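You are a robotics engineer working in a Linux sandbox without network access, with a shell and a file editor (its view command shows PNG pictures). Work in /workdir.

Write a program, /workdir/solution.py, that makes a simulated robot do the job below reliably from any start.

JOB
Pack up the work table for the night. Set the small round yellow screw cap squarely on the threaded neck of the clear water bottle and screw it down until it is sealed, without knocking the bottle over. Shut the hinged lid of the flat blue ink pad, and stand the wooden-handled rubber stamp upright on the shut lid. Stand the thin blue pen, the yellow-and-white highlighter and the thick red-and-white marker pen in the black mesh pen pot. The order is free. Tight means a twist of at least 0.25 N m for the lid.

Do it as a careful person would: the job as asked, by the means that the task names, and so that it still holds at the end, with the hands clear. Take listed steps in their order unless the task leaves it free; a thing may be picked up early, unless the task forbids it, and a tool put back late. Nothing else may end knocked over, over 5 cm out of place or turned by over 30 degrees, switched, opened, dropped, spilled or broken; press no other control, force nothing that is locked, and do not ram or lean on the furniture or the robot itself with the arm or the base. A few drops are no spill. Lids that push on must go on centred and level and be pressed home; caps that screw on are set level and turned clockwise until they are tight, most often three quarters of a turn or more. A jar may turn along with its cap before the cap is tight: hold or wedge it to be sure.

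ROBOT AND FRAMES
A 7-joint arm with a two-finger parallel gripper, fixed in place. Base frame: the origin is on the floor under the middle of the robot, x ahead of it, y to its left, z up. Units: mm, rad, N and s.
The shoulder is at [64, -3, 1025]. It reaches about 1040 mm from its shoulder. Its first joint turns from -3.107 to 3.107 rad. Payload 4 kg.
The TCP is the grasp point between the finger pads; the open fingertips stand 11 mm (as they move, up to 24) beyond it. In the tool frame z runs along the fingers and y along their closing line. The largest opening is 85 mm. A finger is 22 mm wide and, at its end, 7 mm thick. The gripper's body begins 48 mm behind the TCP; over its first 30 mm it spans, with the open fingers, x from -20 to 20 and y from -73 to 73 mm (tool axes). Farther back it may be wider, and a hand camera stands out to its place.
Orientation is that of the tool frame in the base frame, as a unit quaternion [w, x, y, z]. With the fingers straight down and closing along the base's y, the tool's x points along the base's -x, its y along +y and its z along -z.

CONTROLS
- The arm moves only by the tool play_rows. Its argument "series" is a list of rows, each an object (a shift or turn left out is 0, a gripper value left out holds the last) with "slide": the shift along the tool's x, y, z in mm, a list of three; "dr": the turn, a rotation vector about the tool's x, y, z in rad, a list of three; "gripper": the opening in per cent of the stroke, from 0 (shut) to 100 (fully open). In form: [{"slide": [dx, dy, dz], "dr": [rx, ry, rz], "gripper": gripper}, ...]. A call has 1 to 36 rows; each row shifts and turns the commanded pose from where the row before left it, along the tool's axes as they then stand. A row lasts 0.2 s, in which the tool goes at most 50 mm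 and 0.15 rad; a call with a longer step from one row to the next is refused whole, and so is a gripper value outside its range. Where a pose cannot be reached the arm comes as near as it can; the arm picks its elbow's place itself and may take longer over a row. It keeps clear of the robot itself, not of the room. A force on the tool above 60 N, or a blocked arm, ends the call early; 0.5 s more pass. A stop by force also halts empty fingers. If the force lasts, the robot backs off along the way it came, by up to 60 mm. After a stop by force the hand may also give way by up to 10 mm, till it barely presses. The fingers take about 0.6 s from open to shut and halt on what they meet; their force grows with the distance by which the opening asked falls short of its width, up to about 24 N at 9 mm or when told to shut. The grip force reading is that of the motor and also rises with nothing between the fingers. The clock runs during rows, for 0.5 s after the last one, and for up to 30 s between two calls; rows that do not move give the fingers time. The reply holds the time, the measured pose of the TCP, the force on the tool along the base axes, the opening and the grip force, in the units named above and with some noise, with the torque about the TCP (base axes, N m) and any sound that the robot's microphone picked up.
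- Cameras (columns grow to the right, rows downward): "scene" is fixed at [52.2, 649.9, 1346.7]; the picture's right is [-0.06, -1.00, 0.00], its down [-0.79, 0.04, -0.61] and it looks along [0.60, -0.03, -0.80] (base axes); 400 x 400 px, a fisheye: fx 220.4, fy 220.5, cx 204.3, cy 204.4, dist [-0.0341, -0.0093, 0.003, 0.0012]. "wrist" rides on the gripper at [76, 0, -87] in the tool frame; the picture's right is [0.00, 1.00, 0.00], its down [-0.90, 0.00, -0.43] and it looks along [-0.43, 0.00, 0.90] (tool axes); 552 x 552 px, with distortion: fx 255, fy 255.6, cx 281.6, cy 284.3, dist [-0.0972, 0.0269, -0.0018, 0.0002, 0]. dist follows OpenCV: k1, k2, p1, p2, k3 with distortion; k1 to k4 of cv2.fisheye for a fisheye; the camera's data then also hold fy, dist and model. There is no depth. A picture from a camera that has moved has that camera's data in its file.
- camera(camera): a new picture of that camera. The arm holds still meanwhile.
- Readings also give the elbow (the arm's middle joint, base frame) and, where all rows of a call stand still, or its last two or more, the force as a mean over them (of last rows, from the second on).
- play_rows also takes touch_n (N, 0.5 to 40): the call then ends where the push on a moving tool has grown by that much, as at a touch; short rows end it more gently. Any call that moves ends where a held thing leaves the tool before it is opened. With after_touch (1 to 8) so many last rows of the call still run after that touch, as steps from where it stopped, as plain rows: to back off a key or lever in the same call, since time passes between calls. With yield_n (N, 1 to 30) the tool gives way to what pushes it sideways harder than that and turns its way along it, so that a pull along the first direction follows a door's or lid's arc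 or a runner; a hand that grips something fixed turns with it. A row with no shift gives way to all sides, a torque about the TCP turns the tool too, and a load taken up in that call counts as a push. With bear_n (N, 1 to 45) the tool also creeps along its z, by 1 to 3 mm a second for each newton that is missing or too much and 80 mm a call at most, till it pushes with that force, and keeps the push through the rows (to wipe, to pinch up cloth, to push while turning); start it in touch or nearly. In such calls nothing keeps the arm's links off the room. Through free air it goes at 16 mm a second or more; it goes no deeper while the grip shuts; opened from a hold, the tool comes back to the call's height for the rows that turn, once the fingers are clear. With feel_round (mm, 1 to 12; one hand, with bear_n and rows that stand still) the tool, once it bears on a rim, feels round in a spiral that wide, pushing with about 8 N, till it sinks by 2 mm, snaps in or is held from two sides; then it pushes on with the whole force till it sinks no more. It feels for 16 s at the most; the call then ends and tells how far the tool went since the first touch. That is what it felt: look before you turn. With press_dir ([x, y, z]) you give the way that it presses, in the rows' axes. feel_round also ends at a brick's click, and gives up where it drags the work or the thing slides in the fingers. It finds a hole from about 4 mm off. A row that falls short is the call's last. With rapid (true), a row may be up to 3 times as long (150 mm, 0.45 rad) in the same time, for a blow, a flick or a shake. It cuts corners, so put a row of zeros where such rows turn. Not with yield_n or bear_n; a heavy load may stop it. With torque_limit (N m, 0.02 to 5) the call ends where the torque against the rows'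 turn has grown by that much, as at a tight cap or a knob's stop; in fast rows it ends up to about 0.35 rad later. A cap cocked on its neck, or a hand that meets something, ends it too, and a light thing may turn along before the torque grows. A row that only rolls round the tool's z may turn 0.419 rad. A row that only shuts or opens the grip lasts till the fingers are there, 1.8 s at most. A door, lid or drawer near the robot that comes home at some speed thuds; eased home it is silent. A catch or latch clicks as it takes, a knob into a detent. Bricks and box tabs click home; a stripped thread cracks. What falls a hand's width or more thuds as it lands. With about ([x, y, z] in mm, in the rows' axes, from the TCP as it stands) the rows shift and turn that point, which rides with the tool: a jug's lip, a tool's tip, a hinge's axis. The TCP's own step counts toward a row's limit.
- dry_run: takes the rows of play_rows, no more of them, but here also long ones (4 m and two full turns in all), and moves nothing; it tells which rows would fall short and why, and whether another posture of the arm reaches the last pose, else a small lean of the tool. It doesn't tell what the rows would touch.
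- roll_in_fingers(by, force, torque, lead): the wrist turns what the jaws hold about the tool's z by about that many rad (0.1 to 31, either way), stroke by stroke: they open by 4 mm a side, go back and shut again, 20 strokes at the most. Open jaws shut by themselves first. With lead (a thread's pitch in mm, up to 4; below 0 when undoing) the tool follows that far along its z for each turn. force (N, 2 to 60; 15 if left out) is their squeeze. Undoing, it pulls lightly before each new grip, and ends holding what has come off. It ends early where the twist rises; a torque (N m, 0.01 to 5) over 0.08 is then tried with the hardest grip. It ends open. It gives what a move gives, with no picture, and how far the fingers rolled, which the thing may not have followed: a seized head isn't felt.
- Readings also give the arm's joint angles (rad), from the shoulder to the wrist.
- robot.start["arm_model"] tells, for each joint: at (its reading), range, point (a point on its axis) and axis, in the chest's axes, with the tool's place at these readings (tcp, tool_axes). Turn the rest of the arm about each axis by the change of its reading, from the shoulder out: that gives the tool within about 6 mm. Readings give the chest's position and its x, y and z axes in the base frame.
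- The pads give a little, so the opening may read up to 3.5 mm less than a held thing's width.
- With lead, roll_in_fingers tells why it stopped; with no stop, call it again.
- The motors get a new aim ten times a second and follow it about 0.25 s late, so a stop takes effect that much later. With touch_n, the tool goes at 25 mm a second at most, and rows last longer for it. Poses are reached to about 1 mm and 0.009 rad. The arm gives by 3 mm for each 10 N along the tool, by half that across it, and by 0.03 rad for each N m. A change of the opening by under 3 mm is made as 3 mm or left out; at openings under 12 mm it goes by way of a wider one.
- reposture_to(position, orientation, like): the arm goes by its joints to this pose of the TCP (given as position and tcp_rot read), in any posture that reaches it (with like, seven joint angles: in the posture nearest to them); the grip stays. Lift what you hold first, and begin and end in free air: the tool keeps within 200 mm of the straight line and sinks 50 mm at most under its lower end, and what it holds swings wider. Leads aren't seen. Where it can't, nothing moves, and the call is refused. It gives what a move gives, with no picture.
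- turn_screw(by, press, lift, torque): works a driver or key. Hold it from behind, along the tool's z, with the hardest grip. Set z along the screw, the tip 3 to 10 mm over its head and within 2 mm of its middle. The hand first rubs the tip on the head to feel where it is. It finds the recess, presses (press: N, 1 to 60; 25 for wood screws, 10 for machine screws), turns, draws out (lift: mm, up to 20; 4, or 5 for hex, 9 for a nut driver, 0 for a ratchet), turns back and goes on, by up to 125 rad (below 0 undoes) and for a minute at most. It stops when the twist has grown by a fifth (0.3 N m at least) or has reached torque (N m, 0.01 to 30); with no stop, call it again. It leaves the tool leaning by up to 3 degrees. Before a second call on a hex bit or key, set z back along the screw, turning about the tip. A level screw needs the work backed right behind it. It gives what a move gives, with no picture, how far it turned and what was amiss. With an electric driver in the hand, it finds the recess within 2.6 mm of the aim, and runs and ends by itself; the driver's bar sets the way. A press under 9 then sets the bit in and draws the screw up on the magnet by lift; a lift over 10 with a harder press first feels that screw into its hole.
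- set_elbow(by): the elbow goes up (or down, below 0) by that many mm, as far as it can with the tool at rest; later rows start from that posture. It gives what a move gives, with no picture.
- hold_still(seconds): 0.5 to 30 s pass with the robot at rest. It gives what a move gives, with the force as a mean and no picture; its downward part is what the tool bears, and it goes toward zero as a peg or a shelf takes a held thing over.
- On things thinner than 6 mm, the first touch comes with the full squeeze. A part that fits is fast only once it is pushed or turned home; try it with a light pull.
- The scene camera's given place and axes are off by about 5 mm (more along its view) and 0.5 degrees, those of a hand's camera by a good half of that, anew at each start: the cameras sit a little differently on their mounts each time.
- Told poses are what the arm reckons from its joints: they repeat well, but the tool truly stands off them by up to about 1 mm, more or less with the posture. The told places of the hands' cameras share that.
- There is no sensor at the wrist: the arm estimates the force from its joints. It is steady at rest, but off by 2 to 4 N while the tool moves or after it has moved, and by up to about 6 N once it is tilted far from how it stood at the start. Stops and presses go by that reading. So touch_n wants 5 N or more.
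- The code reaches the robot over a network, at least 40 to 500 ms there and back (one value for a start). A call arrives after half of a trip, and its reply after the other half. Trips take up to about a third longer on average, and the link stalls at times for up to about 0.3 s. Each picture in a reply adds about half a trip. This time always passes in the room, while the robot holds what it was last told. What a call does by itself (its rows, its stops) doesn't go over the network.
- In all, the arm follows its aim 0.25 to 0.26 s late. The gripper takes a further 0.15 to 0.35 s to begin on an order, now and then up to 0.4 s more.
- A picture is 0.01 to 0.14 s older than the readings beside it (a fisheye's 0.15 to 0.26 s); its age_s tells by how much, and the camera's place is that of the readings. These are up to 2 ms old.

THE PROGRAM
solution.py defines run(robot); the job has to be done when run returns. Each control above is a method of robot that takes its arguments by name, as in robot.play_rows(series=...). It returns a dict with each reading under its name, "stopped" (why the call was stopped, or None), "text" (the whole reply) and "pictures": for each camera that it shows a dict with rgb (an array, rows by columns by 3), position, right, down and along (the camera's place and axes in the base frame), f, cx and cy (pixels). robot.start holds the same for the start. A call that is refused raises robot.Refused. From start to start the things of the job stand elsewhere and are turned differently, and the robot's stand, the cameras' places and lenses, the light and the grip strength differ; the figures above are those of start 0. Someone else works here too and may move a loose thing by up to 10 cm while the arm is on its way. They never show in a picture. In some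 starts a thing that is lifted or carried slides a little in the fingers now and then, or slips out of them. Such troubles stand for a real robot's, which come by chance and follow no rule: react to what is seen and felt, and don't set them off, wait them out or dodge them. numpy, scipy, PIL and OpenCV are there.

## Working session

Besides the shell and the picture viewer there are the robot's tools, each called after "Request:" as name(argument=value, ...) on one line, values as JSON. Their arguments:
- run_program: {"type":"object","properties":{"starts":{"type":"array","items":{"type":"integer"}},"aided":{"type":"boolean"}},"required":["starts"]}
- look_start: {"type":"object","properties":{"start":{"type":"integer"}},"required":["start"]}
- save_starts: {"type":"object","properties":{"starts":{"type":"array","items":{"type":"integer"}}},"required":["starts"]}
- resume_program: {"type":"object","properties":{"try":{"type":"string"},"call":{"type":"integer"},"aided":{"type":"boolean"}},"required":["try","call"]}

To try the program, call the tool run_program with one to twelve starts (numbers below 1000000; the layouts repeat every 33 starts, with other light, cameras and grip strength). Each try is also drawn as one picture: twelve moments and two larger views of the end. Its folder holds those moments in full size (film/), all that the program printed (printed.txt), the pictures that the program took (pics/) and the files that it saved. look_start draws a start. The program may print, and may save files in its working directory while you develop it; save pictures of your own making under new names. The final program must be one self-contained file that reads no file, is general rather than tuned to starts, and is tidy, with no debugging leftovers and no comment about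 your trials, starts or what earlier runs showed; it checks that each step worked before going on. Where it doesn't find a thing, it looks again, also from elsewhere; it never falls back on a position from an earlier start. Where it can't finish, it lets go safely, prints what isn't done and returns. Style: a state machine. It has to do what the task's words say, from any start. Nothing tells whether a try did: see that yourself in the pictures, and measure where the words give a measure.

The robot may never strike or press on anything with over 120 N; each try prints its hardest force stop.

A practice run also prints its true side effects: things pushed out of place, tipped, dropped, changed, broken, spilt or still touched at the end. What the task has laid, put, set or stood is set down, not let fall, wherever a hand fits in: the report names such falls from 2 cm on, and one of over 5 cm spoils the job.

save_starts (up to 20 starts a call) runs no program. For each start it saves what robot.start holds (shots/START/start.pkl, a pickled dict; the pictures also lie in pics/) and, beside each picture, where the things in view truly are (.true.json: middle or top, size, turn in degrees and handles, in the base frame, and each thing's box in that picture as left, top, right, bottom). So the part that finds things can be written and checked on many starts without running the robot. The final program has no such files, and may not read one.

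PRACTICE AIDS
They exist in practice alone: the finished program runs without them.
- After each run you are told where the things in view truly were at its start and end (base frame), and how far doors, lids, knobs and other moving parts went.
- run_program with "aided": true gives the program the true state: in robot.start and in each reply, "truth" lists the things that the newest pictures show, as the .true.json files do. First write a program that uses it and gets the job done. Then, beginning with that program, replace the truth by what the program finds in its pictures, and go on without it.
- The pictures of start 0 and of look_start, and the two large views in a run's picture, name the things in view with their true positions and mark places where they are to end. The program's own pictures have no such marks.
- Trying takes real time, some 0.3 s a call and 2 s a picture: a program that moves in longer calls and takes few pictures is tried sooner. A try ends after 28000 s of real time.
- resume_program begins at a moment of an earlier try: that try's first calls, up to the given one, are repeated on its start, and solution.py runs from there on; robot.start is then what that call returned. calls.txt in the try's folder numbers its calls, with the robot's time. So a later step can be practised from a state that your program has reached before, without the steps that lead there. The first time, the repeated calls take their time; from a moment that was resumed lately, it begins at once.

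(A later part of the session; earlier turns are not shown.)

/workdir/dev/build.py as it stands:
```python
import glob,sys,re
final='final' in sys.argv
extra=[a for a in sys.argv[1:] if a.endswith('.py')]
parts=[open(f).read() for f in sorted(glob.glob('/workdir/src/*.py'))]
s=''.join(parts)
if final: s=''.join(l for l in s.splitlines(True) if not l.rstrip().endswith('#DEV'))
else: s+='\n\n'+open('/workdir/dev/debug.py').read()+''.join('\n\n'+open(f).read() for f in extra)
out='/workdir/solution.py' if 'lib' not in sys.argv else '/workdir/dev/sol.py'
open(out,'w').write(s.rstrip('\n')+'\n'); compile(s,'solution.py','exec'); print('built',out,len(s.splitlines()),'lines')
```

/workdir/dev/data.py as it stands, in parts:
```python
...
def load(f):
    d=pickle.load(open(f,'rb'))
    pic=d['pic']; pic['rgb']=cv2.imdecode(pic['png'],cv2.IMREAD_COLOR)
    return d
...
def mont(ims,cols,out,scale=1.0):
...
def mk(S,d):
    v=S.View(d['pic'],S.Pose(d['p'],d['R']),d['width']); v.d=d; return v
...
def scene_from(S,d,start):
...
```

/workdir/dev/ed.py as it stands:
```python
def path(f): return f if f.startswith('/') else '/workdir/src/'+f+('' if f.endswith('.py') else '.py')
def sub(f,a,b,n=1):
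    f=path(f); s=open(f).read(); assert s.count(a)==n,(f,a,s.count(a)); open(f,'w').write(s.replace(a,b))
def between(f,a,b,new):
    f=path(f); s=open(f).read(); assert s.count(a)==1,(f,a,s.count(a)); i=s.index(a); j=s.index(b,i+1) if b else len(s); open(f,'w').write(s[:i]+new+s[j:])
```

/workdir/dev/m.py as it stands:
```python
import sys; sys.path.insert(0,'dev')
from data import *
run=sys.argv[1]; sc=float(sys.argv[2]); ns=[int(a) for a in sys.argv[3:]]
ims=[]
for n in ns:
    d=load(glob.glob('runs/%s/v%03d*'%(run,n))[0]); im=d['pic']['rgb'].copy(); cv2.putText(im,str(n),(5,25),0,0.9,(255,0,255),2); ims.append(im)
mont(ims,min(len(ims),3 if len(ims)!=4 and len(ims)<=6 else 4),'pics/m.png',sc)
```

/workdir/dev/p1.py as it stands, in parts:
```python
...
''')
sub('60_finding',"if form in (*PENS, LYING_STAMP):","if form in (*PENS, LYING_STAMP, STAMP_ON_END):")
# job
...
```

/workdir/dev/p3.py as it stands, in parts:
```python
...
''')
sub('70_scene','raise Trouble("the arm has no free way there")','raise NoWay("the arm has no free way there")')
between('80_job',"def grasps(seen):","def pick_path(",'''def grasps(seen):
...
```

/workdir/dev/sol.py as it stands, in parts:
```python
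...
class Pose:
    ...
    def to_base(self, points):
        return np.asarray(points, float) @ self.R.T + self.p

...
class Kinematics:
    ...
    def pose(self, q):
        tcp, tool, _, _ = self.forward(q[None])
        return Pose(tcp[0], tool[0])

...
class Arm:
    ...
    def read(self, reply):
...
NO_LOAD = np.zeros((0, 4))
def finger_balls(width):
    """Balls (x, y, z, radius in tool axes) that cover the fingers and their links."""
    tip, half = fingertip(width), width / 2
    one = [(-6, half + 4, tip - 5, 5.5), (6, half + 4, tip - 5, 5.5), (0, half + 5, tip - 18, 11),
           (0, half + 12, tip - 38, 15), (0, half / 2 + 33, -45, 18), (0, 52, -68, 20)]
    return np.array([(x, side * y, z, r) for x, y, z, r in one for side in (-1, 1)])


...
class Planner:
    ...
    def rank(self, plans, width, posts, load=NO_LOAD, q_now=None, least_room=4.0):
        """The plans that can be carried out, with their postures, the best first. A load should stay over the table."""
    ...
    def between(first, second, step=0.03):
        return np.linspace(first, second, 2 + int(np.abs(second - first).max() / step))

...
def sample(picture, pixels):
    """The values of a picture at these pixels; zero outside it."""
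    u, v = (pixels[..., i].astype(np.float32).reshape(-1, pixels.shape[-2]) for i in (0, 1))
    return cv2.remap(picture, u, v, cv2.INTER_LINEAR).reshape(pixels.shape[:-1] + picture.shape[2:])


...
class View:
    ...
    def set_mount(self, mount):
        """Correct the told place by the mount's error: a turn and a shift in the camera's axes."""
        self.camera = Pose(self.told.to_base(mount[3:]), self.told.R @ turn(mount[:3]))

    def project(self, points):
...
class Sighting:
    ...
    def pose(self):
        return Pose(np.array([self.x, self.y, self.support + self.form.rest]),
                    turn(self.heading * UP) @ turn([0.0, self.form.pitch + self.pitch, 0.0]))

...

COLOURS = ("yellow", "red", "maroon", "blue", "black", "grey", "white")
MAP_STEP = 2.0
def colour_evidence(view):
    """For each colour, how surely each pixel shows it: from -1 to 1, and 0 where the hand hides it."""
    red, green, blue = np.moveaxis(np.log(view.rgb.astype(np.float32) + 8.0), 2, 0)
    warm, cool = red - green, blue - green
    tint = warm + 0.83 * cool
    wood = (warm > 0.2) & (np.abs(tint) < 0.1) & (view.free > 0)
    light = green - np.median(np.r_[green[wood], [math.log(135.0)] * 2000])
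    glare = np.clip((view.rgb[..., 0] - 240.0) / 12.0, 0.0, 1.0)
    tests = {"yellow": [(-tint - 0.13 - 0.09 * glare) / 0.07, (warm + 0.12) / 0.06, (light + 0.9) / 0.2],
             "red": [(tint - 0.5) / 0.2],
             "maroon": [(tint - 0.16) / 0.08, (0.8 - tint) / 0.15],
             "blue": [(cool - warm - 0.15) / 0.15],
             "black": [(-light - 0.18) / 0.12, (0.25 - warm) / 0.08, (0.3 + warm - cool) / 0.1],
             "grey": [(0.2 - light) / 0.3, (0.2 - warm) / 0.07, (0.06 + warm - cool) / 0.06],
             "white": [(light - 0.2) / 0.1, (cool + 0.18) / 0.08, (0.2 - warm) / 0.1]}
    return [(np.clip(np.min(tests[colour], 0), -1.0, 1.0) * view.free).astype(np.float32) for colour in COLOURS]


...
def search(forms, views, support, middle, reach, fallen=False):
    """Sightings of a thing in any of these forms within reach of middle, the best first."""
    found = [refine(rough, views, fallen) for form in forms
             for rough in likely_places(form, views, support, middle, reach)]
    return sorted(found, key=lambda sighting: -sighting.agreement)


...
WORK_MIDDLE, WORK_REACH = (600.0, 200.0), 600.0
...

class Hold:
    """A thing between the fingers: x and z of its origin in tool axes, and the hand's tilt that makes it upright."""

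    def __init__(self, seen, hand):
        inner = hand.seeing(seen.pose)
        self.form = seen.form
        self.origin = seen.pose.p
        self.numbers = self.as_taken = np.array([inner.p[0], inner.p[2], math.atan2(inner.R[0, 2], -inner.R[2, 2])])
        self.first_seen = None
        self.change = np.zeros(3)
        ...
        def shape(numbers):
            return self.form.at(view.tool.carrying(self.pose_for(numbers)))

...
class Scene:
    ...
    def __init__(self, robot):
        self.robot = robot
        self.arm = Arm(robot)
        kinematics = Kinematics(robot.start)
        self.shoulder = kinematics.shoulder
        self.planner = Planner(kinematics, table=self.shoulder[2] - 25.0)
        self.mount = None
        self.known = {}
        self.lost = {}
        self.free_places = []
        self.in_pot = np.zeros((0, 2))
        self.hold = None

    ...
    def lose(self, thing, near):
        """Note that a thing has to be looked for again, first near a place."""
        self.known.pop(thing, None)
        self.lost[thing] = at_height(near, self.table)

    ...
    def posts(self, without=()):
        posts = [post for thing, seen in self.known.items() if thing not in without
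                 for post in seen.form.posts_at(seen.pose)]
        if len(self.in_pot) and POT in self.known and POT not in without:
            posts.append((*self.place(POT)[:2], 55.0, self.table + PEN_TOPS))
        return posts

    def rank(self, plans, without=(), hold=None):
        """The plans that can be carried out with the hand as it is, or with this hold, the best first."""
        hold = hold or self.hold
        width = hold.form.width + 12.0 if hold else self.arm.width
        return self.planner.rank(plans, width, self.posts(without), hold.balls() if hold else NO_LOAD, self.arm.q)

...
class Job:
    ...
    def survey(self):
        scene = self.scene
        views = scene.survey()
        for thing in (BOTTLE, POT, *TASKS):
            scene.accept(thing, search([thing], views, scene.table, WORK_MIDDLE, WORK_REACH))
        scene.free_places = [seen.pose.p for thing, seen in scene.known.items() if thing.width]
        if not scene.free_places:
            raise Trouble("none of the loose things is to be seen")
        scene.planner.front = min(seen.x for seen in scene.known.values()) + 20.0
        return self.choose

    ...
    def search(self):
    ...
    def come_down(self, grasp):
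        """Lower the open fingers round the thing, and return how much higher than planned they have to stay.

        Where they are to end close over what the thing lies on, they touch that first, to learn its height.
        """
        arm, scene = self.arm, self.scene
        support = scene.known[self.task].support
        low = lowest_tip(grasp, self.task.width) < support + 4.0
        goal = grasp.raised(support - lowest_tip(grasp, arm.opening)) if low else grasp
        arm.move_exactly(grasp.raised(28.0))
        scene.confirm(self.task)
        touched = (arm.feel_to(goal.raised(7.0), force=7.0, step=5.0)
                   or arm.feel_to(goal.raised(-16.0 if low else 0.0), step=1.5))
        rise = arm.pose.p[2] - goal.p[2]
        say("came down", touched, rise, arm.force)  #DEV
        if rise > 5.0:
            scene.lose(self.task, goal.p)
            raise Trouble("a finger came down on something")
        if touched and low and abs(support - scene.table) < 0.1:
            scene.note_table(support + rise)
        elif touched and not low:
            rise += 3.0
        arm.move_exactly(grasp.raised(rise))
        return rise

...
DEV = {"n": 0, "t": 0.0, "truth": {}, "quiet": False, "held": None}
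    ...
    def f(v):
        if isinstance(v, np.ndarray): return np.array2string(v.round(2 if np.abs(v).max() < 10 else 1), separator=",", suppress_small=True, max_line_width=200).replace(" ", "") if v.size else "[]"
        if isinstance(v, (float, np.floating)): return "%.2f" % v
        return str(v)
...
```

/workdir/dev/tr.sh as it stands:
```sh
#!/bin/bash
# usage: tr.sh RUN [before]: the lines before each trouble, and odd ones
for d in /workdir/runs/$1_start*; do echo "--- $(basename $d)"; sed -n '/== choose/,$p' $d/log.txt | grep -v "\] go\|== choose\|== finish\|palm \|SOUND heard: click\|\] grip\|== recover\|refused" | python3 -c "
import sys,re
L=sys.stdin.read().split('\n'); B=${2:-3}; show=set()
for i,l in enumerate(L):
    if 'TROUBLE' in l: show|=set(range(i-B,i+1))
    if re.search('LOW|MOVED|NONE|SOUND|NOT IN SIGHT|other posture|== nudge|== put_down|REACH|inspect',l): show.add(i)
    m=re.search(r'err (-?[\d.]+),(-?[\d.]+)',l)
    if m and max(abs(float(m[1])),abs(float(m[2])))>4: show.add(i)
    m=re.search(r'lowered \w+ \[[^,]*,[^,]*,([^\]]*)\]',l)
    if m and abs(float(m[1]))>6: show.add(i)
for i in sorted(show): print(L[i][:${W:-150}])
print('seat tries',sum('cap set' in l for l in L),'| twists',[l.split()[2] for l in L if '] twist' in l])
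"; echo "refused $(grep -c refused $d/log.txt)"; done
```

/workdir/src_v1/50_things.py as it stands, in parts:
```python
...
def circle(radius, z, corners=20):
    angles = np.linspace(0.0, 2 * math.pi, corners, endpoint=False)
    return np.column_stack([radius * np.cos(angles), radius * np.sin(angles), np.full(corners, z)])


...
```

Request:
run_program(starts=[11,13,16,19,21,28,45,59], aided=true)

```text
start 11: the program ran to its end; ended at 439 s after 251 calls; force stops 0; side effects: none; picture: runs/044_start11/film.png
truly, at the start (base frame, mm): water bottle middle [369.0, 214.0, 886.0], turned -175.0 degrees; ink pad lid middle [404.0, 588.0, 822.0], turned to 110.0 degrees (shut 0.0, open 180.0); rubber stamp middle [584.0, 118.0, 817.0], turned 40.0 degrees; ink pad middle [391.0, 536.0, 786.0], turned -13.0 degrees; pen middle [398.0, 11.0, 785.0], turned 84.0 degrees; pen pot middle [707.0, 164.0, 829.0], turned 141.0 degrees; highlighter middle [490.0, -97.0, 788.0], turned 0.0 degrees; marker pen middle [391.0, -151.0, 789.0], turned 0.0 degrees; lid middle [460.0, 200.0, 786.0], turned -90.0 degrees
truly, at the end (base frame, mm): water bottle middle [368.0, 212.0, 886.0], turned 14.0 degrees; ink pad lid middle [391.0, 536.0, 794.0], turned to -0.0 degrees (shut 0.0, open 180.0); rubber stamp middle [391.0, 536.0, 833.0], turned 160.0 degrees; pen middle [712.0, 163.0, 842.0], turned 171.0 degrees; pen pot middle [707.0, 164.0, 829.0], turned 141.0 degrees; highlighter middle [710.0, 142.0, 838.0], turned 35.0 degrees; marker pen middle [717.0, 178.0, 843.0], turned 37.0 degrees; highlighter cap middle [710.0, 143.0, 885.0], turned 35.0 degrees; marker pen cap middle [717.0, 178.0, 896.0], turned 37.0 degrees; lid middle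 [368.0, 212.0, 990.0], turned -102.0 degrees; spray bottle trigger middle [867.0, -66.0, 1005.0], turned to -0.0 degrees (shut 0.0, open 20.0); pencil middle [865.0, 60.0, 784.0], turned -81.0 degrees; kitchen scale middle [680.0, -170.0, 789.0], turned -90.0 degrees; spray bottle middle [880.0, -100.0, 915.0], turned -70.0 degrees; sponge middle [875.0, 235.0, 796.0]; kitchen scale tare button middle [594.0, -225.0, 799.0], slid to -0.0 (shut 0.0, open 2.0)
truly, parts that move: ink pad lid turns from 0 (shut) to 180 (open) degrees: 110 at the start, -0 to 110 on the way, -0 at the end; poetry book cover turns from 0 (shut) to 180 (open) degrees: -0 at the start, -0 to -0 on the way, -0 at the end; spray bottle trigger turns from 0 (shut) to 20 (open) degrees: -0 at the start, -0 to -0 on the way, -0 at the end; kitchen scale tare button slides from 0 (shut) to 2 (open) mm: -0 at the start, -0 to -0 on the way, -0 at the end; desk fan vanes turns from 0 (shut) to 180 (open) degrees: -0 at the start, -0 to -0 on the way, -0 at the end; desk fan speed dial turns from 0 (shut) to 120 (open) degrees: 0 at the start, 0 to 0 on the way, 0 at the end; middle table drawer slides from 0 (shut) to 330 (open) mm: 0 at the start, 0 to 0 on the way, 0 at the end

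start 13: the program ran to its end; ended at 518 s after 256 calls; force stops 0; side effects: none; picture: runs/044_start13/film.png
truly, at the start (base frame, mm): water bottle middle [362.0, 40.0, 886.0], turned -81.0 degrees; ink pad lid middle [462.0, 501.0, 822.0], turned to 110.0 degrees (shut 0.0, open 180.0); rubber stamp middle [425.0, 321.0, 817.0], turned 99.0 degrees; ink pad middle [439.0, 453.0, 786.0], turned -26.0 degrees; pen middle [482.0, -159.0, 785.0], turned 148.0 degrees; pen pot middle [604.0, 106.0, 829.0], turned 54.0 degrees; highlighter middle [490.0, -47.0, 788.0], turned 0.0 degrees; marker pen middle [391.0, -101.0, 789.0], turned 0.0 degrees
truly, at the end (base frame, mm): water bottle middle [359.0, 39.0, 886.0], turned 108.0 degrees; ink pad lid middle [440.0, 454.0, 794.0], turned to -0.0 degrees (shut 0.0, open 180.0); rubber stamp middle [440.0, 453.0, 833.0], turned 79.0 degrees; ink pad middle [440.0, 454.0, 786.0], turned -26.0 degrees; pen middle [609.0, 101.0, 843.0], turned 103.0 degrees; pen pot middle [602.0, 105.0, 829.0], turned 55.0 degrees; highlighter middle [579.0, 114.0, 852.0], turned -10.0 degrees; marker pen middle [586.0, 98.0, 856.0], turned -13.0 degrees; lid middle [359.0, 39.0, 990.0], turned -61.0 degrees; highlighter cap middle [582.0, 109.0, 805.0], turned -10.0 degrees; marker pen cap middle [606.0, 96.0, 808.0], turned -13.0 degrees; kitchen scale tare button middle [594.0, -175.0, 799.0], slid to -0.0 (shut 0.0, open 2.0); kitchen scale middle [680.0, -120.0, 789.0], turned -90.0 degrees; middle table drawer middle [498.0, 25.0, 657.0], slid to 0.0 (shut 0.0, open 330.0); spray bottle middle [880.0, -50.0, 915.0], turned -70.0 degrees; index card middle [605.0, -300.0, 780.0], turned -85.0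 degrees
truly, parts that move: ink pad lid turns from 0 (shut) to 180 (open) degrees: 110 at the start, -0 to 110 on the way, -0 at the end; poetry book cover turns from 0 (shut) to 180 (open) degrees: -0 at the start, -0 to -0 on the way, -0 at the end; desk fan vanes turns from 0 (shut) to 180 (open) degrees: -0 at the start, -0 to -0 on the way, -0 at the end; spray bottle trigger turns from 0 (shut) to 20 (open) degrees: -0 at the start, -0 to -0 on the way, -0 at the end; left table drawer slides from 0 (shut) to 330 (open) mm: 0 at the start, 0 to 0 on the way, 0 at the end; middle table drawer slides from 0 (shut) to 330 (open) mm: 0 at the start, 0 to 0 on the way, 0 at the end; history book cover turns from 0 (shut) to 180 (open) degrees: -0 at the start, -0 to -0 on the way, -0 at the end; kitchen scale tare button slides from 0 (shut) to 2 (open) mm: -0 at the start, -0 to -0 on the way, -0 at the end

start 16: the program ran to its end; ended at 478 s after 275 calls; force stops 0; side effects: none; picture: runs/044_start16/film.png
truly, at the start (base frame, mm): water bottle middle [551.0, 269.0, 886.0], turned -18.0 degrees; ink pad lid middle [401.0, 358.0, 822.0], turned to 110.0 degrees (shut 0.0, open 180.0); rubber stamp middle [512.0, 356.0, 817.0], turned 84.0 degrees; ink pad middle [373.0, 404.0, 786.0], turned -148.0 degrees; pen middle [453.0, -188.0, 785.0], turned 97.0 degrees; pen pot middle [616.0, 86.0, 829.0], turned 89.0 degrees; highlighter middle [491.0, -47.0, 788.0], turned 0.0 degrees; marker pen middle [391.0, -101.0, 789.0], turned 0.0 degrees; marker pen cap middle [392.0, -48.0, 789.0], turned 0.0 degrees
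truly, at the end (base frame, mm): water bottle middle [552.0, 273.0, 886.0], turned 173.0 degrees; ink pad lid middle [373.0, 405.0, 794.0], turned to -0.0 degrees (shut 0.0, open 180.0); rubber stamp middle [373.0, 404.0, 833.0], turned 104.0 degrees; ink pad middle [373.0, 405.0, 786.0], turned -148.0 degrees; pen middle [613.0, 80.0, 843.0], turned -23.0 degrees; pen pot middle [610.0, 88.0, 829.0], turned 84.0 degrees; highlighter middle [626.0, 92.0, 849.0], turned 91.0 degrees; marker pen middle [614.0, 104.0, 844.0], turned 53.0 degrees; marker pen cap middle [613.0, 104.0, 896.0], turned 53.0 degrees; highlighter cap middle [617.0, 76.0, 806.0], turned 91.0 degrees; kitchen scale middle [680.0, -120.0, 789.0], turned -90.0 degrees; middle table drawer middle [498.0, 25.0, 657.0], slid to 0.0 (shut 0.0, open 330.0); spray bottle trigger middle [867.0, -16.0, 1005.0], turned to -0.0 degrees (shut 0.0, open 20.0); index card middle [605.0, -300.0, 780.0], turned -85.0 degrees; spray bottle middle [880.0, -50.0, 915.0], turned -70.0 degrees; pencil middle [865.0, 110.0, 784.0], turned -81.0 degrees
truly, parts that move: ink pad lid turns from 0 (shut) to 180 (open) degrees: 110 at the start, -0 to 110 on the way, -0 at the end; poetry book cover turns from 0 (shut) to 180 (open) degrees: -0 at the start, -0 to -0 on the way, -0 at the end; spray bottle trigger turns from 0 (shut) to 20 (open) degrees: -0 at the start, -0 to -0 on the way, -0 at the end; desk fan vanes turns from 0 (shut) to 180 (open) degrees: -0 at the start, -0 to -0 on the way, -0 at the end; left table drawer slides from 0 (shut) to 330 (open) mm: 0 at the start, 0 to 0 on the way, 0 at the end; middle table drawer slides from 0 (shut) to 330 (open) mm: 0 at the start, 0 to 0 on the way, 0 at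 the end; kitchen scale tare button slides from 0 (shut) to 2 (open) mm: -0 at the start, -0 to -0 on the way, -0 at the end; right table drawer slides from 0 (shut) to 330 (open) mm: 0 at the start, 0 to 0 on the way, 0 at the end

start 19: the program ran to its end; ended at 533 s after 308 calls; force stops 0; side effects: none; picture: runs/044_start19/film.png
truly, at the start (base frame, mm): water bottle middle [537.0, 253.0, 886.0], turned 45.0 degrees; ink pad lid middle [343.0, 414.0, 822.0], turned to 110.0 degrees (shut 0.0, open 180.0); rubber stamp middle [500.0, 419.0, 817.0], turned -95.0 degrees; ink pad middle [362.0, 364.0, 786.0], turned 20.0 degrees; pen middle [374.0, 104.0, 785.0], turned -60.0 degrees; pen pot middle [542.0, 131.0, 829.0], turned 171.0 degrees; highlighter middle [491.0, 3.0, 788.0], turned 0.0 degrees; marker pen middle [391.0, -51.0, 789.0], turned 0.0 degrees; lid middle [460.0, 300.0, 786.0], turned -90.0 degrees
truly, at the end (base frame, mm): water bottle middle [533.0, 258.0, 886.0], turned -125.0 degrees; ink pad lid middle [362.0, 364.0, 794.0], turned to -0.0 degrees (shut 0.0, open 180.0); rubber stamp middle [361.0, 367.0, 833.0], turned 25.0 degrees; ink pad middle [362.0, 364.0, 786.0], turned 20.0 degrees; pen middle [540.0, 134.0, 842.0], turned 18.0 degrees; pen pot middle [533.0, 132.0, 829.0], turned 169.0 degrees; highlighter middle [543.0, 117.0, 851.0], turned 99.0 degrees; marker pen middle [537.0, 148.0, 859.0], turned 100.0 degrees; highlighter cap middle [543.0, 117.0, 804.0], turned 99.0 degrees; marker pen cap middle [537.0, 148.0, 806.0], turned 100.0 degrees; lid middle [533.0, 258.0, 990.0], turned 2.0 degrees; kitchen scale middle [680.0, -70.0, 789.0], turned -90.0 degrees; middle table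 drawer middle [498.0, 75.0, 657.0], slid to 0.0 (shut 0.0, open 330.0); index card middle [605.0, -250.0, 780.0], turned -85.0 degrees; index card middle [705.0, -245.0, 780.0], turned -93.0 degrees; spray bottle middle [880.0, 0.0, 915.0], turned -70.0 degrees
truly, parts that move: ink pad lid turns from 0 (shut) to 180 (open) degrees: 110 at the start, 0 to 110 on the way, -0 at the end; poetry book cover turns from 0 (shut) to 180 (open) degrees: -0 at the start, -0 to -0 on the way, -0 at the end; spray bottle trigger turns from 0 (shut) to 20 (open) degrees: -0 at the start, -0 to -0 on the way, -0 at the end; desk fan vanes turns from 0 (shut) to 180 (open) degrees: -0 at the start, -0 to -0 on the way, -0 at the end; kitchen scale tare button slides from 0 (shut) to 2 (open) mm: -0 at the start, -0 to -0 on the way, -0 at the end; middle table drawer slides from 0 (shut) to 330 (open) mm: 0 at the start, 0 to 0 on the way, 0 at the end; history book cover turns from 0 (shut) to 180 (open) degrees: -0 at the start, -0 to -0 on the way, -0 at the end

start 21: the program ran to its end; ended at 711 s after 398 calls; force stops 0; side effects: none; picture: runs/044_start21/film.png
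truly, at the start (base frame, mm): water bottle middle [445.0, 180.0, 886.0], turned 83.0 degrees; ink pad lid middle [588.0, 305.0, 822.0], turned to 110.0 degrees (shut 0.0, open 180.0); rubber stamp middle [771.0, 259.0, 817.0], turned 27.0 degrees; ink pad middle [550.0, 343.0, 786.0], turned -135.0 degrees; pen middle [641.0, -24.0, 785.0], turned -83.0 degrees; pen pot middle [677.0, 126.0, 829.0], turned -146.0 degrees; highlighter middle [590.0, -47.0, 788.0], turned 0.0 degrees; marker pen middle [491.0, -101.0, 789.0], turned 0.0 degrees
truly, at the end (base frame, mm): water bottle middle [443.0, 185.0, 886.0], turned -87.0 degrees; ink pad lid middle [551.0, 343.0, 794.0], turned to -0.0 degrees (shut 0.0, open 180.0); rubber stamp middle [550.0, 345.0, 833.0], turned 126.0 degrees; ink pad middle [551.0, 343.0, 786.0], turned -135.0 degrees; pen middle [641.0, -24.0, 785.0], turned -83.0 degrees; pen pot middle [677.0, 126.0, 829.0], turned -146.0 degrees; highlighter middle [669.0, 112.0, 851.0], turned 103.0 degrees; marker pen middle [686.0, 139.0, 843.0], turned 37.0 degrees; marker pen cap middle [686.0, 139.0, 896.0], turned 37.0 degrees; highlighter cap middle [669.0, 112.0, 804.0], turned 103.0 degrees; lid middle [443.0, 185.0, 990.0], turned -161.0 degrees; kitchen scale tare button middle [694.0, -175.0, 799.0], slid to -0.0 (shut 0.0, open 2.0); kitchen scale middle [780.0, -120.0, 789.0], turned -90.0 degrees; middle table drawer middle [598.0, 25.0, 657.0], slid to 0.0 (shut 0.0, open 330.0); spray bottle middle [980.0, -50.0, 915.0], turned -70.0 degrees; index card middle [705.0, -300.0, 780.0], turned -85.0 degrees
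truly, parts that move: ink pad lid turns from 0 (shut) to 180 (open) degrees: 110 at the start, -0 to 110 on the way, -0 at the end; poetry book cover turns from 0 (shut) to 180 (open) degrees: -0 at the start, -0 to -0 on the way, -0 at the end; left table drawer slides from 0 (shut) to 330 (open) mm: 0 at the start, 0 to 0 on the way, 0 at the end; middle table drawer slides from 0 (shut) to 330 (open) mm: 0 at the start, 0 to 0 on the way, 0 at the end; kitchen scale tare button slides from 0 (shut) to 2 (open) mm: -0 at the start, -0 to -0 on the way, -0 at the end; history book cover turns from 0 (shut) to 180 (open) degrees: -0 at the start, -0 to -0 on the way, -0 at the end
Trouble with standing the thin pen in the pot: a finger came down on something.
Trouble with standing the thin pen in the pot: a finger came down on something.
Trouble with standing the thin pen in the pot: a finger came down on something.
Trouble with standing the thin pen in the pot: a finger came down on something.
Trouble with standing the thin pen in the pot: a finger came down on something.
Trouble with standing the thin pen in the pot: a finger came down on something.
Trouble with standing the thin pen in the pot: a finger came down on something.
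Trouble with standing the thin pen in the pot: a finger came down on something.
Trouble with standing the thin pen in the pot: a finger came down on something.
Trouble with standing the thin pen in the pot: a finger came down on something.
Trouble with standing the thin pen in the pot: a finger came down on something.
Trouble with standing the thin pen in the pot: a finger came down on something.
Not done: standing the thin pen in the pot.

start 28: the program ran to its end; ended at 498 s after 278 calls; force stops 0; side effects: none; picture: runs/044_start28/film.png
truly, at the start (base frame, mm): water bottle middle [420.0, 140.0, 886.0], turned 111.0 degrees; ink pad lid middle [391.0, 505.0, 822.0], turned to 110.1 degrees (shut 0.0, open 180.0); rubber stamp middle [500.0, 441.0, 817.0], turned -142.0 degrees; ink pad middle [338.0, 495.0, 786.0], turned -80.0 degrees; pen middle [532.0, 46.0, 785.0], turned 1.0 degrees; pen pot middle [702.0, 118.0, 829.0], turned 171.0 degrees; highlighter middle [490.0, -47.0, 788.0], turned 0.0 degrees; marker pen middle [391.0, -101.0, 789.0], turned 0.0 degrees; marker pen cap middle [392.0, -49.0, 789.0], turned 0.0 degrees; highlighter cap middle [491.0, 0.0, 788.0], turned 0.0 degrees; lid middle [460.0, 250.0, 786.0], turned -90.0 degrees
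truly, at the end (base frame, mm): water bottle middle [415.0, 140.0, 886.0], turned -59.0 degrees; ink pad lid middle [338.0, 495.0, 794.0], turned to -0.0 degrees (shut 0.0, open 180.0); rubber stamp middle [337.0, 496.0, 833.0], turned -2.0 degrees; pen middle [707.0, 116.0, 843.0], turned 116.0 degrees; pen pot middle [702.0, 118.0, 829.0], turned 171.0 degrees; highlighter middle [683.0, 123.0, 852.0], turned -15.0 degrees; marker pen middle [687.0, 107.0, 856.0], turned -36.0 degrees; marker pen cap middle [708.0, 104.0, 808.0], turned -36.0 degrees; highlighter cap middle [684.0, 120.0, 805.0], turned -15.0 degrees; spray bottle trigger middle [867.0, -16.0, 1005.0], turned to -0.0 degrees (shut 0.0, open 20.0); kitchen scale middle [680.0, -120.0, 789.0], turned -90.0 degrees; lid middle [415.0, 140.0, 990.0], turned -120.0 degrees; spray bottle middle [880.0, -50.0, 915.0], turned -70.0 degrees; pencil middle [865.0, 110.0, 784.0], turned -81.0 degrees; index card middle [705.0, -295.0, 780.0], turned -93.0 degrees; index card middle [605.0, -300.0, 780.0], turned -85.0 degrees
truly, parts that move: ink pad lid turns from 0 (shut) to 180 (open) degrees: 110.1 at the start, -0 to 110.1 on the way, -0 at the end; poetry book cover turns from 0 (shut) to 180 (open) degrees: -0 at the start, -0 to -0 on the way, -0 at the end; spray bottle trigger turns from 0 (shut) to 20 (open) degrees: -0 at the start, -0 to -0 on the way, -0 at the end; desk fan vanes turns from 0 (shut) to 180 (open) degrees: -0 at the start, -0 to -0 on the way, -0 at the end; left table drawer slides from 0 (shut) to 330 (open) mm: 0 at the start, 0 to 0 on the way, 0 at the end; history book cover turns from 0 (shut) to 180 (open) degrees: -0 at the start, -0 to -0 on the way, -0 at the end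; kitchen scale tare button slides from 0 (shut) to 2 (open) mm: -0 at the start, -0 to -0 on the way, -0 at the end; middle table drawer slides from 0 (shut) to 330 (open) mm: 0 at the start, 0 to 0 on the way, 0 at the end
Trouble with standing the thin pen in the pot: the arm has no free way there.
Trouble with standing the thin pen in the pot: the arm has no free way there.

start 45: the program ran to its end; ended at 700 s after 366 calls; force stops 0; side effects: none; picture: runs/044_start45/film.png
truly, at the start (base frame, mm): water bottle middle [784.0, 201.0, 886.0], turned -150.0 degrees; ink pad lid middle [469.0, 429.0, 822.0], turned to 110.0 degrees (shut 0.0, open 180.0); rubber stamp middle [650.0, 206.0, 817.0], turned 128.0 degrees; ink pad middle [520.0, 444.0, 786.0], turned 106.0 degrees; pen middle [474.0, 6.0, 785.0], turned 110.0 degrees; pen pot middle [714.0, 88.0, 829.0], turned 19.0 degrees; highlighter middle [590.0, -97.0, 788.0], turned 0.0 degrees; marker pen middle [491.0, -151.0, 789.0], turned 0.0 degrees
truly, at the end (base frame, mm): water bottle middle [769.0, 202.0, 886.0], turned -15.0 degrees; ink pad lid middle [521.0, 445.0, 794.0], turned to -0.0 degrees (shut 0.0, open 180.0); rubber stamp middle [512.0, 447.0, 833.0], turned -92.0 degrees; pen middle [711.0, 76.0, 844.0], turned -47.0 degrees; pen pot middle [714.0, 88.0, 829.0], turned 20.0 degrees; highlighter middle [731.0, 92.0, 850.0], turned 101.0 degrees; marker pen middle [719.0, 105.0, 844.0], turned 37.0 degrees; marker pen cap middle [718.0, 107.0, 896.0], turned 37.0 degrees; lid middle [769.0, 202.0, 990.0], turned -66.0 degrees; highlighter cap middle [721.0, 78.0, 806.0], turned 101.0 degrees; poetry book cover middle [780.0, 416.0, 811.0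], turned to -0.0 degrees (shut 0.0, open 180.0); book middle [780.0, 412.0, 795.0], turned -90.0 degrees; middle table drawer middle [598.0, -25.0, 657.0], slid to 0.0 (shut 0.0, open 330.0); sponge middle [975.0, 235.0, 796.0]; pencil middle [965.0, 60.0, 784.0], turned -81.0 degrees; kitchen scale middle [780.0, -170.0, 789.0], turned -90.0 degrees
truly, parts that move: ink pad lid turns from 0 (shut) to 180 (open) degrees: 110 at the start, -0 to 110 on the way, -0 at the end; poetry book cover turns from 0 (shut) to 180 (open) degrees: -0 at the start, -0 to -0 on the way, -0 at the end; left table drawer slides from 0 (shut) to 330 (open) mm: 0 at the start, 0 to 0 on the way, 0 at the end; middle table drawer slides from 0 (shut) to 330 (open) mm: 0 at the start, 0 to 0 on the way, 0 at the end; kitchen scale tare button slides from 0 (shut) to 2 (open) mm: -0 at the start, -0 to -0 on the way, -0 at the end; desk fan vanes turns from 0 (shut) to 180 (open) degrees: -0 at the start, -0 to -0 on the way, -0 at the end; spray bottle trigger turns from 0 (shut) to 20 (open) degrees: -0 at the start, -0 to -0 on the way, -0 at the end

start 59: the program ran to its end; ended at 495 s after 271 calls; force stops 0; side effects: none; picture: runs/044_start59/film.png
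truly, at the start (base frame, mm): water bottle middle [645.0, 97.0, 886.0], turned -8.0 degrees; ink pad lid middle [497.0, 373.0, 822.0], turned to 110.0 degrees (shut 0.0, open 180.0); rubber stamp middle [573.0, 227.0, 817.0], turned -61.0 degrees; ink pad middle [462.0, 414.0, 786.0], turned -139.0 degrees; pen middle [452.0, 12.0, 785.0], turned 10.0 degrees; pen pot middle [802.0, 88.0, 829.0], turned 172.0 degrees; highlighter middle [540.0, -97.0, 788.0], turned 0.0 degrees; marker pen middle [441.0, -151.0, 789.0], turned 0.0 degrees; lid middle [510.0, 200.0, 786.0], turned -90.0 degrees
truly, at the end (base frame, mm): water bottle middle [643.0, 102.0, 886.0], turned -177.0 degrees; ink pad lid middle [462.0, 415.0, 794.0], turned to -0.0 degrees (shut 0.0, open 180.0); rubber stamp middle [464.0, 415.0, 833.0], turned -21.0 degrees; ink pad middle [462.0, 415.0, 786.0], turned -139.0 degrees; pen middle [790.0, 103.0, 845.0], turned 52.0 degrees; pen pot middle [798.0, 89.0, 829.0], turned 171.0 degrees; highlighter middle [803.0, 70.0, 851.0], turned 82.0 degrees; marker pen middle [806.0, 104.0, 843.0], turned 35.0 degrees; marker pen cap middle [807.0, 104.0, 896.0], turned 35.0 degrees; lid middle [643.0, 102.0, 990.0], turned -161.0 degrees; highlighter cap middle [803.0, 70.0, 804.0], turned 82.0 degrees; spray bottle middle [930.0, -100.0, 915.0], turned -70.0 degrees; kitchen scale middle [730.0, -170.0, 789.0], turned -90.0 degrees; pencil middle [915.0, 60.0, 784.0], turned -81.0 degrees; sponge middle [925.0, 235.0, 796.0]; desk fan speed dial middle [1045.0, 100.0, 827.0], turned to 0.0 degrees (shut 0.0, open 120.0)
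truly, parts that move: ink pad lid turns from 0 (shut) to 180 (open) degrees: 110 at the start, -0 to 110 on the way, -0 at the end; poetry book cover turns from 0 (shut) to 180 (open) degrees: -0 at the start, -0 to -0 on the way, -0 at the end; spray bottle trigger turns from 0 (shut) to 20 (open) degrees: -0 at the start, -0 to -0 on the way, -0 at the end; left table drawer slides from 0 (shut) to 330 (open) mm: 0 at the start, 0 to 0 on the way, 0 at the end; middle table drawer slides from 0 (shut) to 330 (open) mm: 0 at the start, 0 to 0 on the way, 0 at the end; kitchen scale tare button slides from 0 (shut) to 2 (open) mm: -0 at the start, -0 to -0 on the way, -0 at the end; desk fan vanes turns from 0 (shut) to 180 (open) degrees: -0 at the start, -0 to -0 on the way, -0 at the end; desk fan speed dial turns from 0 (shut) to 120 (open) degrees: 0 at the start, 0 to 0 on the way, 0 at the end
```

```bash
cd /workdir && dev/tr.sh 044 2 | awk '/--- /{f=($2!="044_start21")} f'; grep -m1 -B8 "TROUBLE" runs/044_start21/log.txt | cut -c1-150; n=$(grep -m1 "confirm thin" runs/044_start21/log.txt | sed 's/.* v//'); python3 dev/m.py 044_start21 1 $((n-1)) $n
```

```text
--- 044_start11
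seat tries 1 | twists ['0.39', '0.39']
refused 0
--- 044_start13
[311] MOVED highlighter [582.0, 106.0, 851.0] -> [579.0, 114.0, 852.0] -17.00 -15.00 173
[311] MOVED marker pen [615.0, 95.0, 859.0] -> [585.0, 99.0, 856.0] -16.00 -12.00 157
seat tries 1 | twists ['0.24', '0.29']
refused 0
--- 044_start16
[264] MOVED highlighter [613.0, 68.0, 851.0] -> [626.0, 92.0, 849.0] 98.00 91.00 157
seat tries 1 | twists ['-0.00', '0.20', '0.43']
refused 0
--- 044_start19
[282] MOVED pen pot [542.0, 131.0, 829.0] -> [534.0, 132.0, 829.0] 172.00 169.00 0
[282] MOVED highlighter [552.0, 116.0, 851.0] -> [544.0, 117.0, 851.0] 103.00 99.00 179
seat tries 5 | twists ['0.14', '0.20', '0.33']
refused 2
--- 044_start28
[56] confirm ink pad NOT IN SIGHT v8
[250] held THIN_PEN 0.85 bias [-2.47,3.69,-0.04] change [0.,0.,0.] px 2.8 true [3.44,0.99,0.43] v35
[253] == stand_pen thin pen
[253] TROUBLE the arm has no free way there
[254] == stand_pen thin pen
[254] TROUBLE the arm has no free way there
[256] == put_down thin pen
[464] MOVED marker pen [718.0, 106.0, 859.0] -> [687.0, 107.0, 856.0] -17.00 -36.00 156
seat tries 1 | twists ['0.45', '0.46']
refused 0
--- 044_start45
[307] MOVED highlighter [717.0, 71.0, 851.0] -> [727.0, 74.0, 852.0] 102.00 102.00 170
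[309] MOVED highlighter [727.0, 74.0, 852.0] -> [731.0, 92.0, 850.0] 102.00 101.00 158
seat tries 1 | twists ['0.05', '-0.04', '0.01', '0.06', '0.10', '0.20', '0.21', '0.23', '0.28']
refused 0
--- 044_start59
[55] confirm ink pad NOT IN SIGHT v8
seat tries 1 | twists ['0.42', '0.40']
refused 4
[229] in pot {'marker pen': 1170, 'highlighter': 1136, 'thin pen': 0} 35
[229] == finish_task highlighter
[229] == choose highlighter
[229] == pick thin pen
[229] go 3 room 41.40 cost 4.71 [-0.39,0.98,0.,0.82,-0.39,1.57,2.12]
[244] find THIN_PEN 0.85/0.00 [642.2,-22.8] 97   err 1.2,1.2,0.0 tilt 0 v33 
[247] confirm thin pen 1.00 0.86 0.47 0.00 v34
[249] came down True 11.05 [-0.6,0.2,2.]
[249] TROUBLE a finger came down on something
```

View /workdir/pics/m.png

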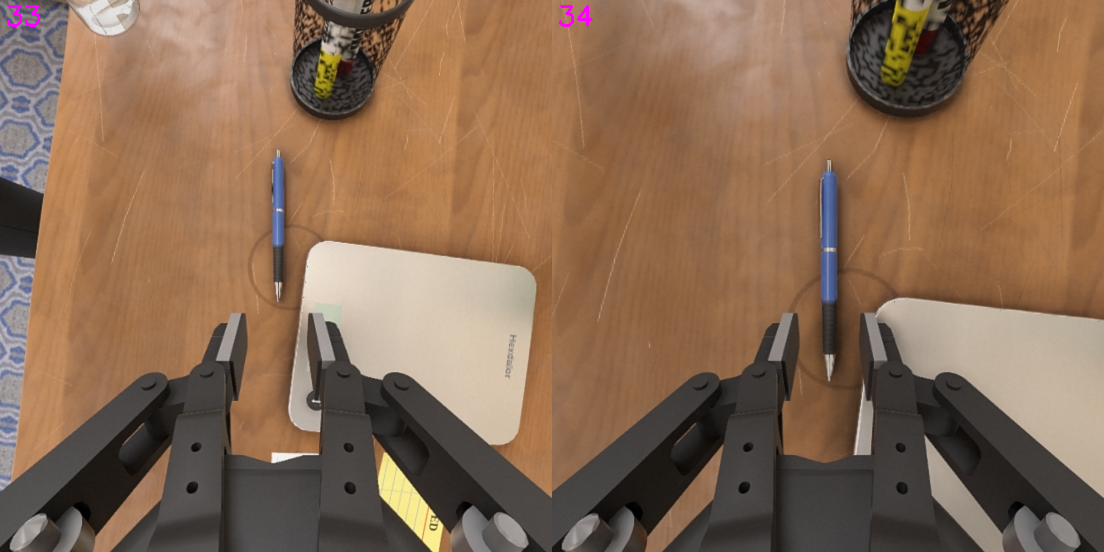

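```bash
cd /workdir && cat > dev/tight.py <<'EOF'
import sys,glob,re
for run in sys.argv[1:]:
  for d in sorted(glob.glob('/workdir/runs/%s_start*'%run)):
    L=open(d+'/log.txt').read().split('\n'); seat=[int(re.search(r'rel (\d+)',l)[1]) for l in L if 'cap set' in l and 'rel ' in l]
    if not seat: print(d[14:],'-'); continue
    out=[]
    for l in L:
        m=re.search(r'\] (stroke|twist) (-?[\d.]+).* rel (\d+) bottle \[([\d.]+), (-?[\d.]+)\]',l)
        if m: out.append('%d(%s)'%((seat[-1]-int(m[3])+20)%360-20,m[2]))
    print(d[14:],*out)
EOF
python3 dev/tight.py 043 044; grep "palm" runs/044_start45/log.txt | cut -c1-150 | tail -5
```

```text
043_start23 215(3.80) 270(0.42) 270(0.39)
043_start29 100(1.80) 213(0.06) 269(0.33) 269(0.38)
043_start3 213(3.80) 270(0.33) 270(0.28)
043_start4 214(3.80) 270(0.40) 270(0.38)
043_start6 211(3.80) 270(0.35) 270(0.31)
043_start9 215(3.80) 270(0.45) 271(0.47)
044_start11 214(3.80) 270(0.39) 270(0.39)
044_start13 215(3.80) 269(0.24) 269(0.29)
044_start16 101(1.80) 213(-0.00) 270(0.20) 270(0.43)
044_start19 98(1.80) 211(0.14) 270(0.20) 270(0.33)
044_start21 216(3.80) 270(0.35) 270(0.32)
044_start28 208(3.80) 270(0.45) 270(0.46)
044_start45 41(0.80) 90(0.05) 141(-0.04) 190(0.01) 240(0.06) 264(0.10) 267(0.20) 269(0.21) 270(0.23) 270(0.28)
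044_start59 215(3.80) 270(0.42) 270(0.40)
[547] palm 28.24 [-0.4,1.,29.9] [-0.96,0.1,-1.46] -0.11 [0.28,0.39,0.01]
[577] palm 28.30 [-1.7,-0.9,30.3] [-1.83,-1.07,-0.95] -0.23 [0.15,0.44,0.2]
[605] palm 28.44 [-1.3,0.8,29.9] [-1.31,-1.,-1.05] -0.11 [0.2,0.15,0.14]
[634] palm 28.54 [2.1,0.4,30.9] [-0.89,0.42,-0.77] -0.11 [0.23,0.33,0.23]
[663] palm 28.61 [-1.7,0.,30.7] [-0.74,-0.24,-1.] -0.21 [0.56,0.35,0.41]
```

```bash
cd /workdir && python3 - <<'EOF'
import sys; sys.path.insert(0,'dev')
from ed import *
sub('60_finding','"grey", "white")','"grey", "white", "wood")')
sub('60_finding','''(0.2 - warm) / 0.1]}''','''(0.2 - warm) / 0.1],
             "wood": [(warm - 0.2) / 0.06, (0.12 - np.abs(tint)) / 0.05]}''')
sub('70_scene','''class Hold:
''','''class Clutter:
    """A map of where the fingers should not come down: where the table top is not bare, or where they met something."""

    STEP = 4.0

    def __init__(self):
        offsets = np.arange(-WORK_REACH, WORK_REACH, self.STEP)
        self.cells = np.dstack(np.meshgrid(WORK_MIDDLE[0] + offsets, WORK_MIDDLE[1] + offsets))
        self.weights = np.zeros(self.cells.shape[:2], np.float32)

    def near(self, place, radius):
        return np.linalg.norm(self.cells - place[:2], axis=2) < radius

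    def note_views(self, views, table, posts):
        """Mark what no view shows as bare wood, apart from the job's own things."""
        spots = np.dstack([self.cells, np.full(self.weights.shape, table)])
        covered = np.max([sample(view.evidence[COLOURS.index("wood")], view.project(spots)) for view in views], 0) <= 0.0
        for post in posts:
            covered &= ~self.near(post, post[2] + 6.0)
        self.weights += cv2.GaussianBlur(cv2.dilate(covered.astype(np.float32), np.ones((5, 5))), (0, 0), 1.0)

    def note_touch(self, places):
        for place in places:
            self.weights += self.near(place, 12.0)

    def under(self, poses, balls, table):
        """The greatest weight under those of the hand's balls that come down low in these poses."""
        low = [centres[centres[:, 2] - balls[:, 3] < table + 20.0, :2]
               for centres in (pose.to_base(balls[:, :3]) for pose in poses if pose.p[2] < table + 120.0)]
        spots = np.vstack([self.cells[0, 0] - 100.0, *low])
        return float(sample(self.weights, (spots[None] - self.cells[0, 0]) / self.STEP).max())


class Hold:
''')
sub('70_scene','''        self.free_places = []
''','''        self.clutter = Clutter()
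        self.free_places = []
''')
between('70_scene','''        width = hold.form.width + 12.0 if hold else self.arm.width
''','''
    def go(''','''        width, load = (hold.form.width + 12.0, hold.balls()) if hold else (self.arm.width, NO_LOAD)
        balls = np.vstack([finger_balls(width), load])
        plans = [replace(plan, cost=plan.cost + 8.0 * self.clutter.under(plan.poses, balls, self.table)) for plan in plans]
        return self.planner.rank(plans, width, self.posts(without), load, self.arm.q)
''')
sub('80_job','''        scene.planner.front = min(''','''        scene.clutter.note_views(views, scene.table, scene.posts())
        scene.planner.front = min(''')
sub('80_job','''            scene.lose(self.task, goal.p)
''','''            scene.lose(self.task, goal.p)
            scene.clutter.note_touch(arm.pose.to_base(finger_balls(arm.opening)[:4, :3]))
''')
EOF
python3 dev/build.py lib; cat > dev/t_clut.py <<'EOF'
import sys; sys.path.insert(0,'dev')
from data import *
import sol as S
S.DEV['quiet']=True
ims=[]
for run in sys.argv[1:]:
    st=int(run.split('start')[1]); f=lambda n: load(glob.glob('runs/%s/v%03d*'%(run,n))[0])
    d=f(7); j=scene_from(S,d,st); sc=j.scene; vs=[mk(S,f(n)) for n in range(1,7)]
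    for v in vs: v.set_mount(d['mount'])
    sc.clutter.note_views(vs,sc.table,sc.posts())
    im=np.dstack([(sc.clutter.weights*255).clip(0,255).astype(np.uint8)]*3)
    for p in sc.posts(): cv2.circle(im,tuple(int(v) for v in (p[:2]-sc.clutter.cells[0,0])/4),int(p[2]/4),(255,0,0),1)
    ims.append(im[::-1,50:270].copy())
mont(ims,4,'pics/m.png',2)
EOF
python3 dev/t_clut.py 044_start21 044_start28 044_start16 044_start45
```

```text
built /workdir/dev/sol.py 2066 lines
```

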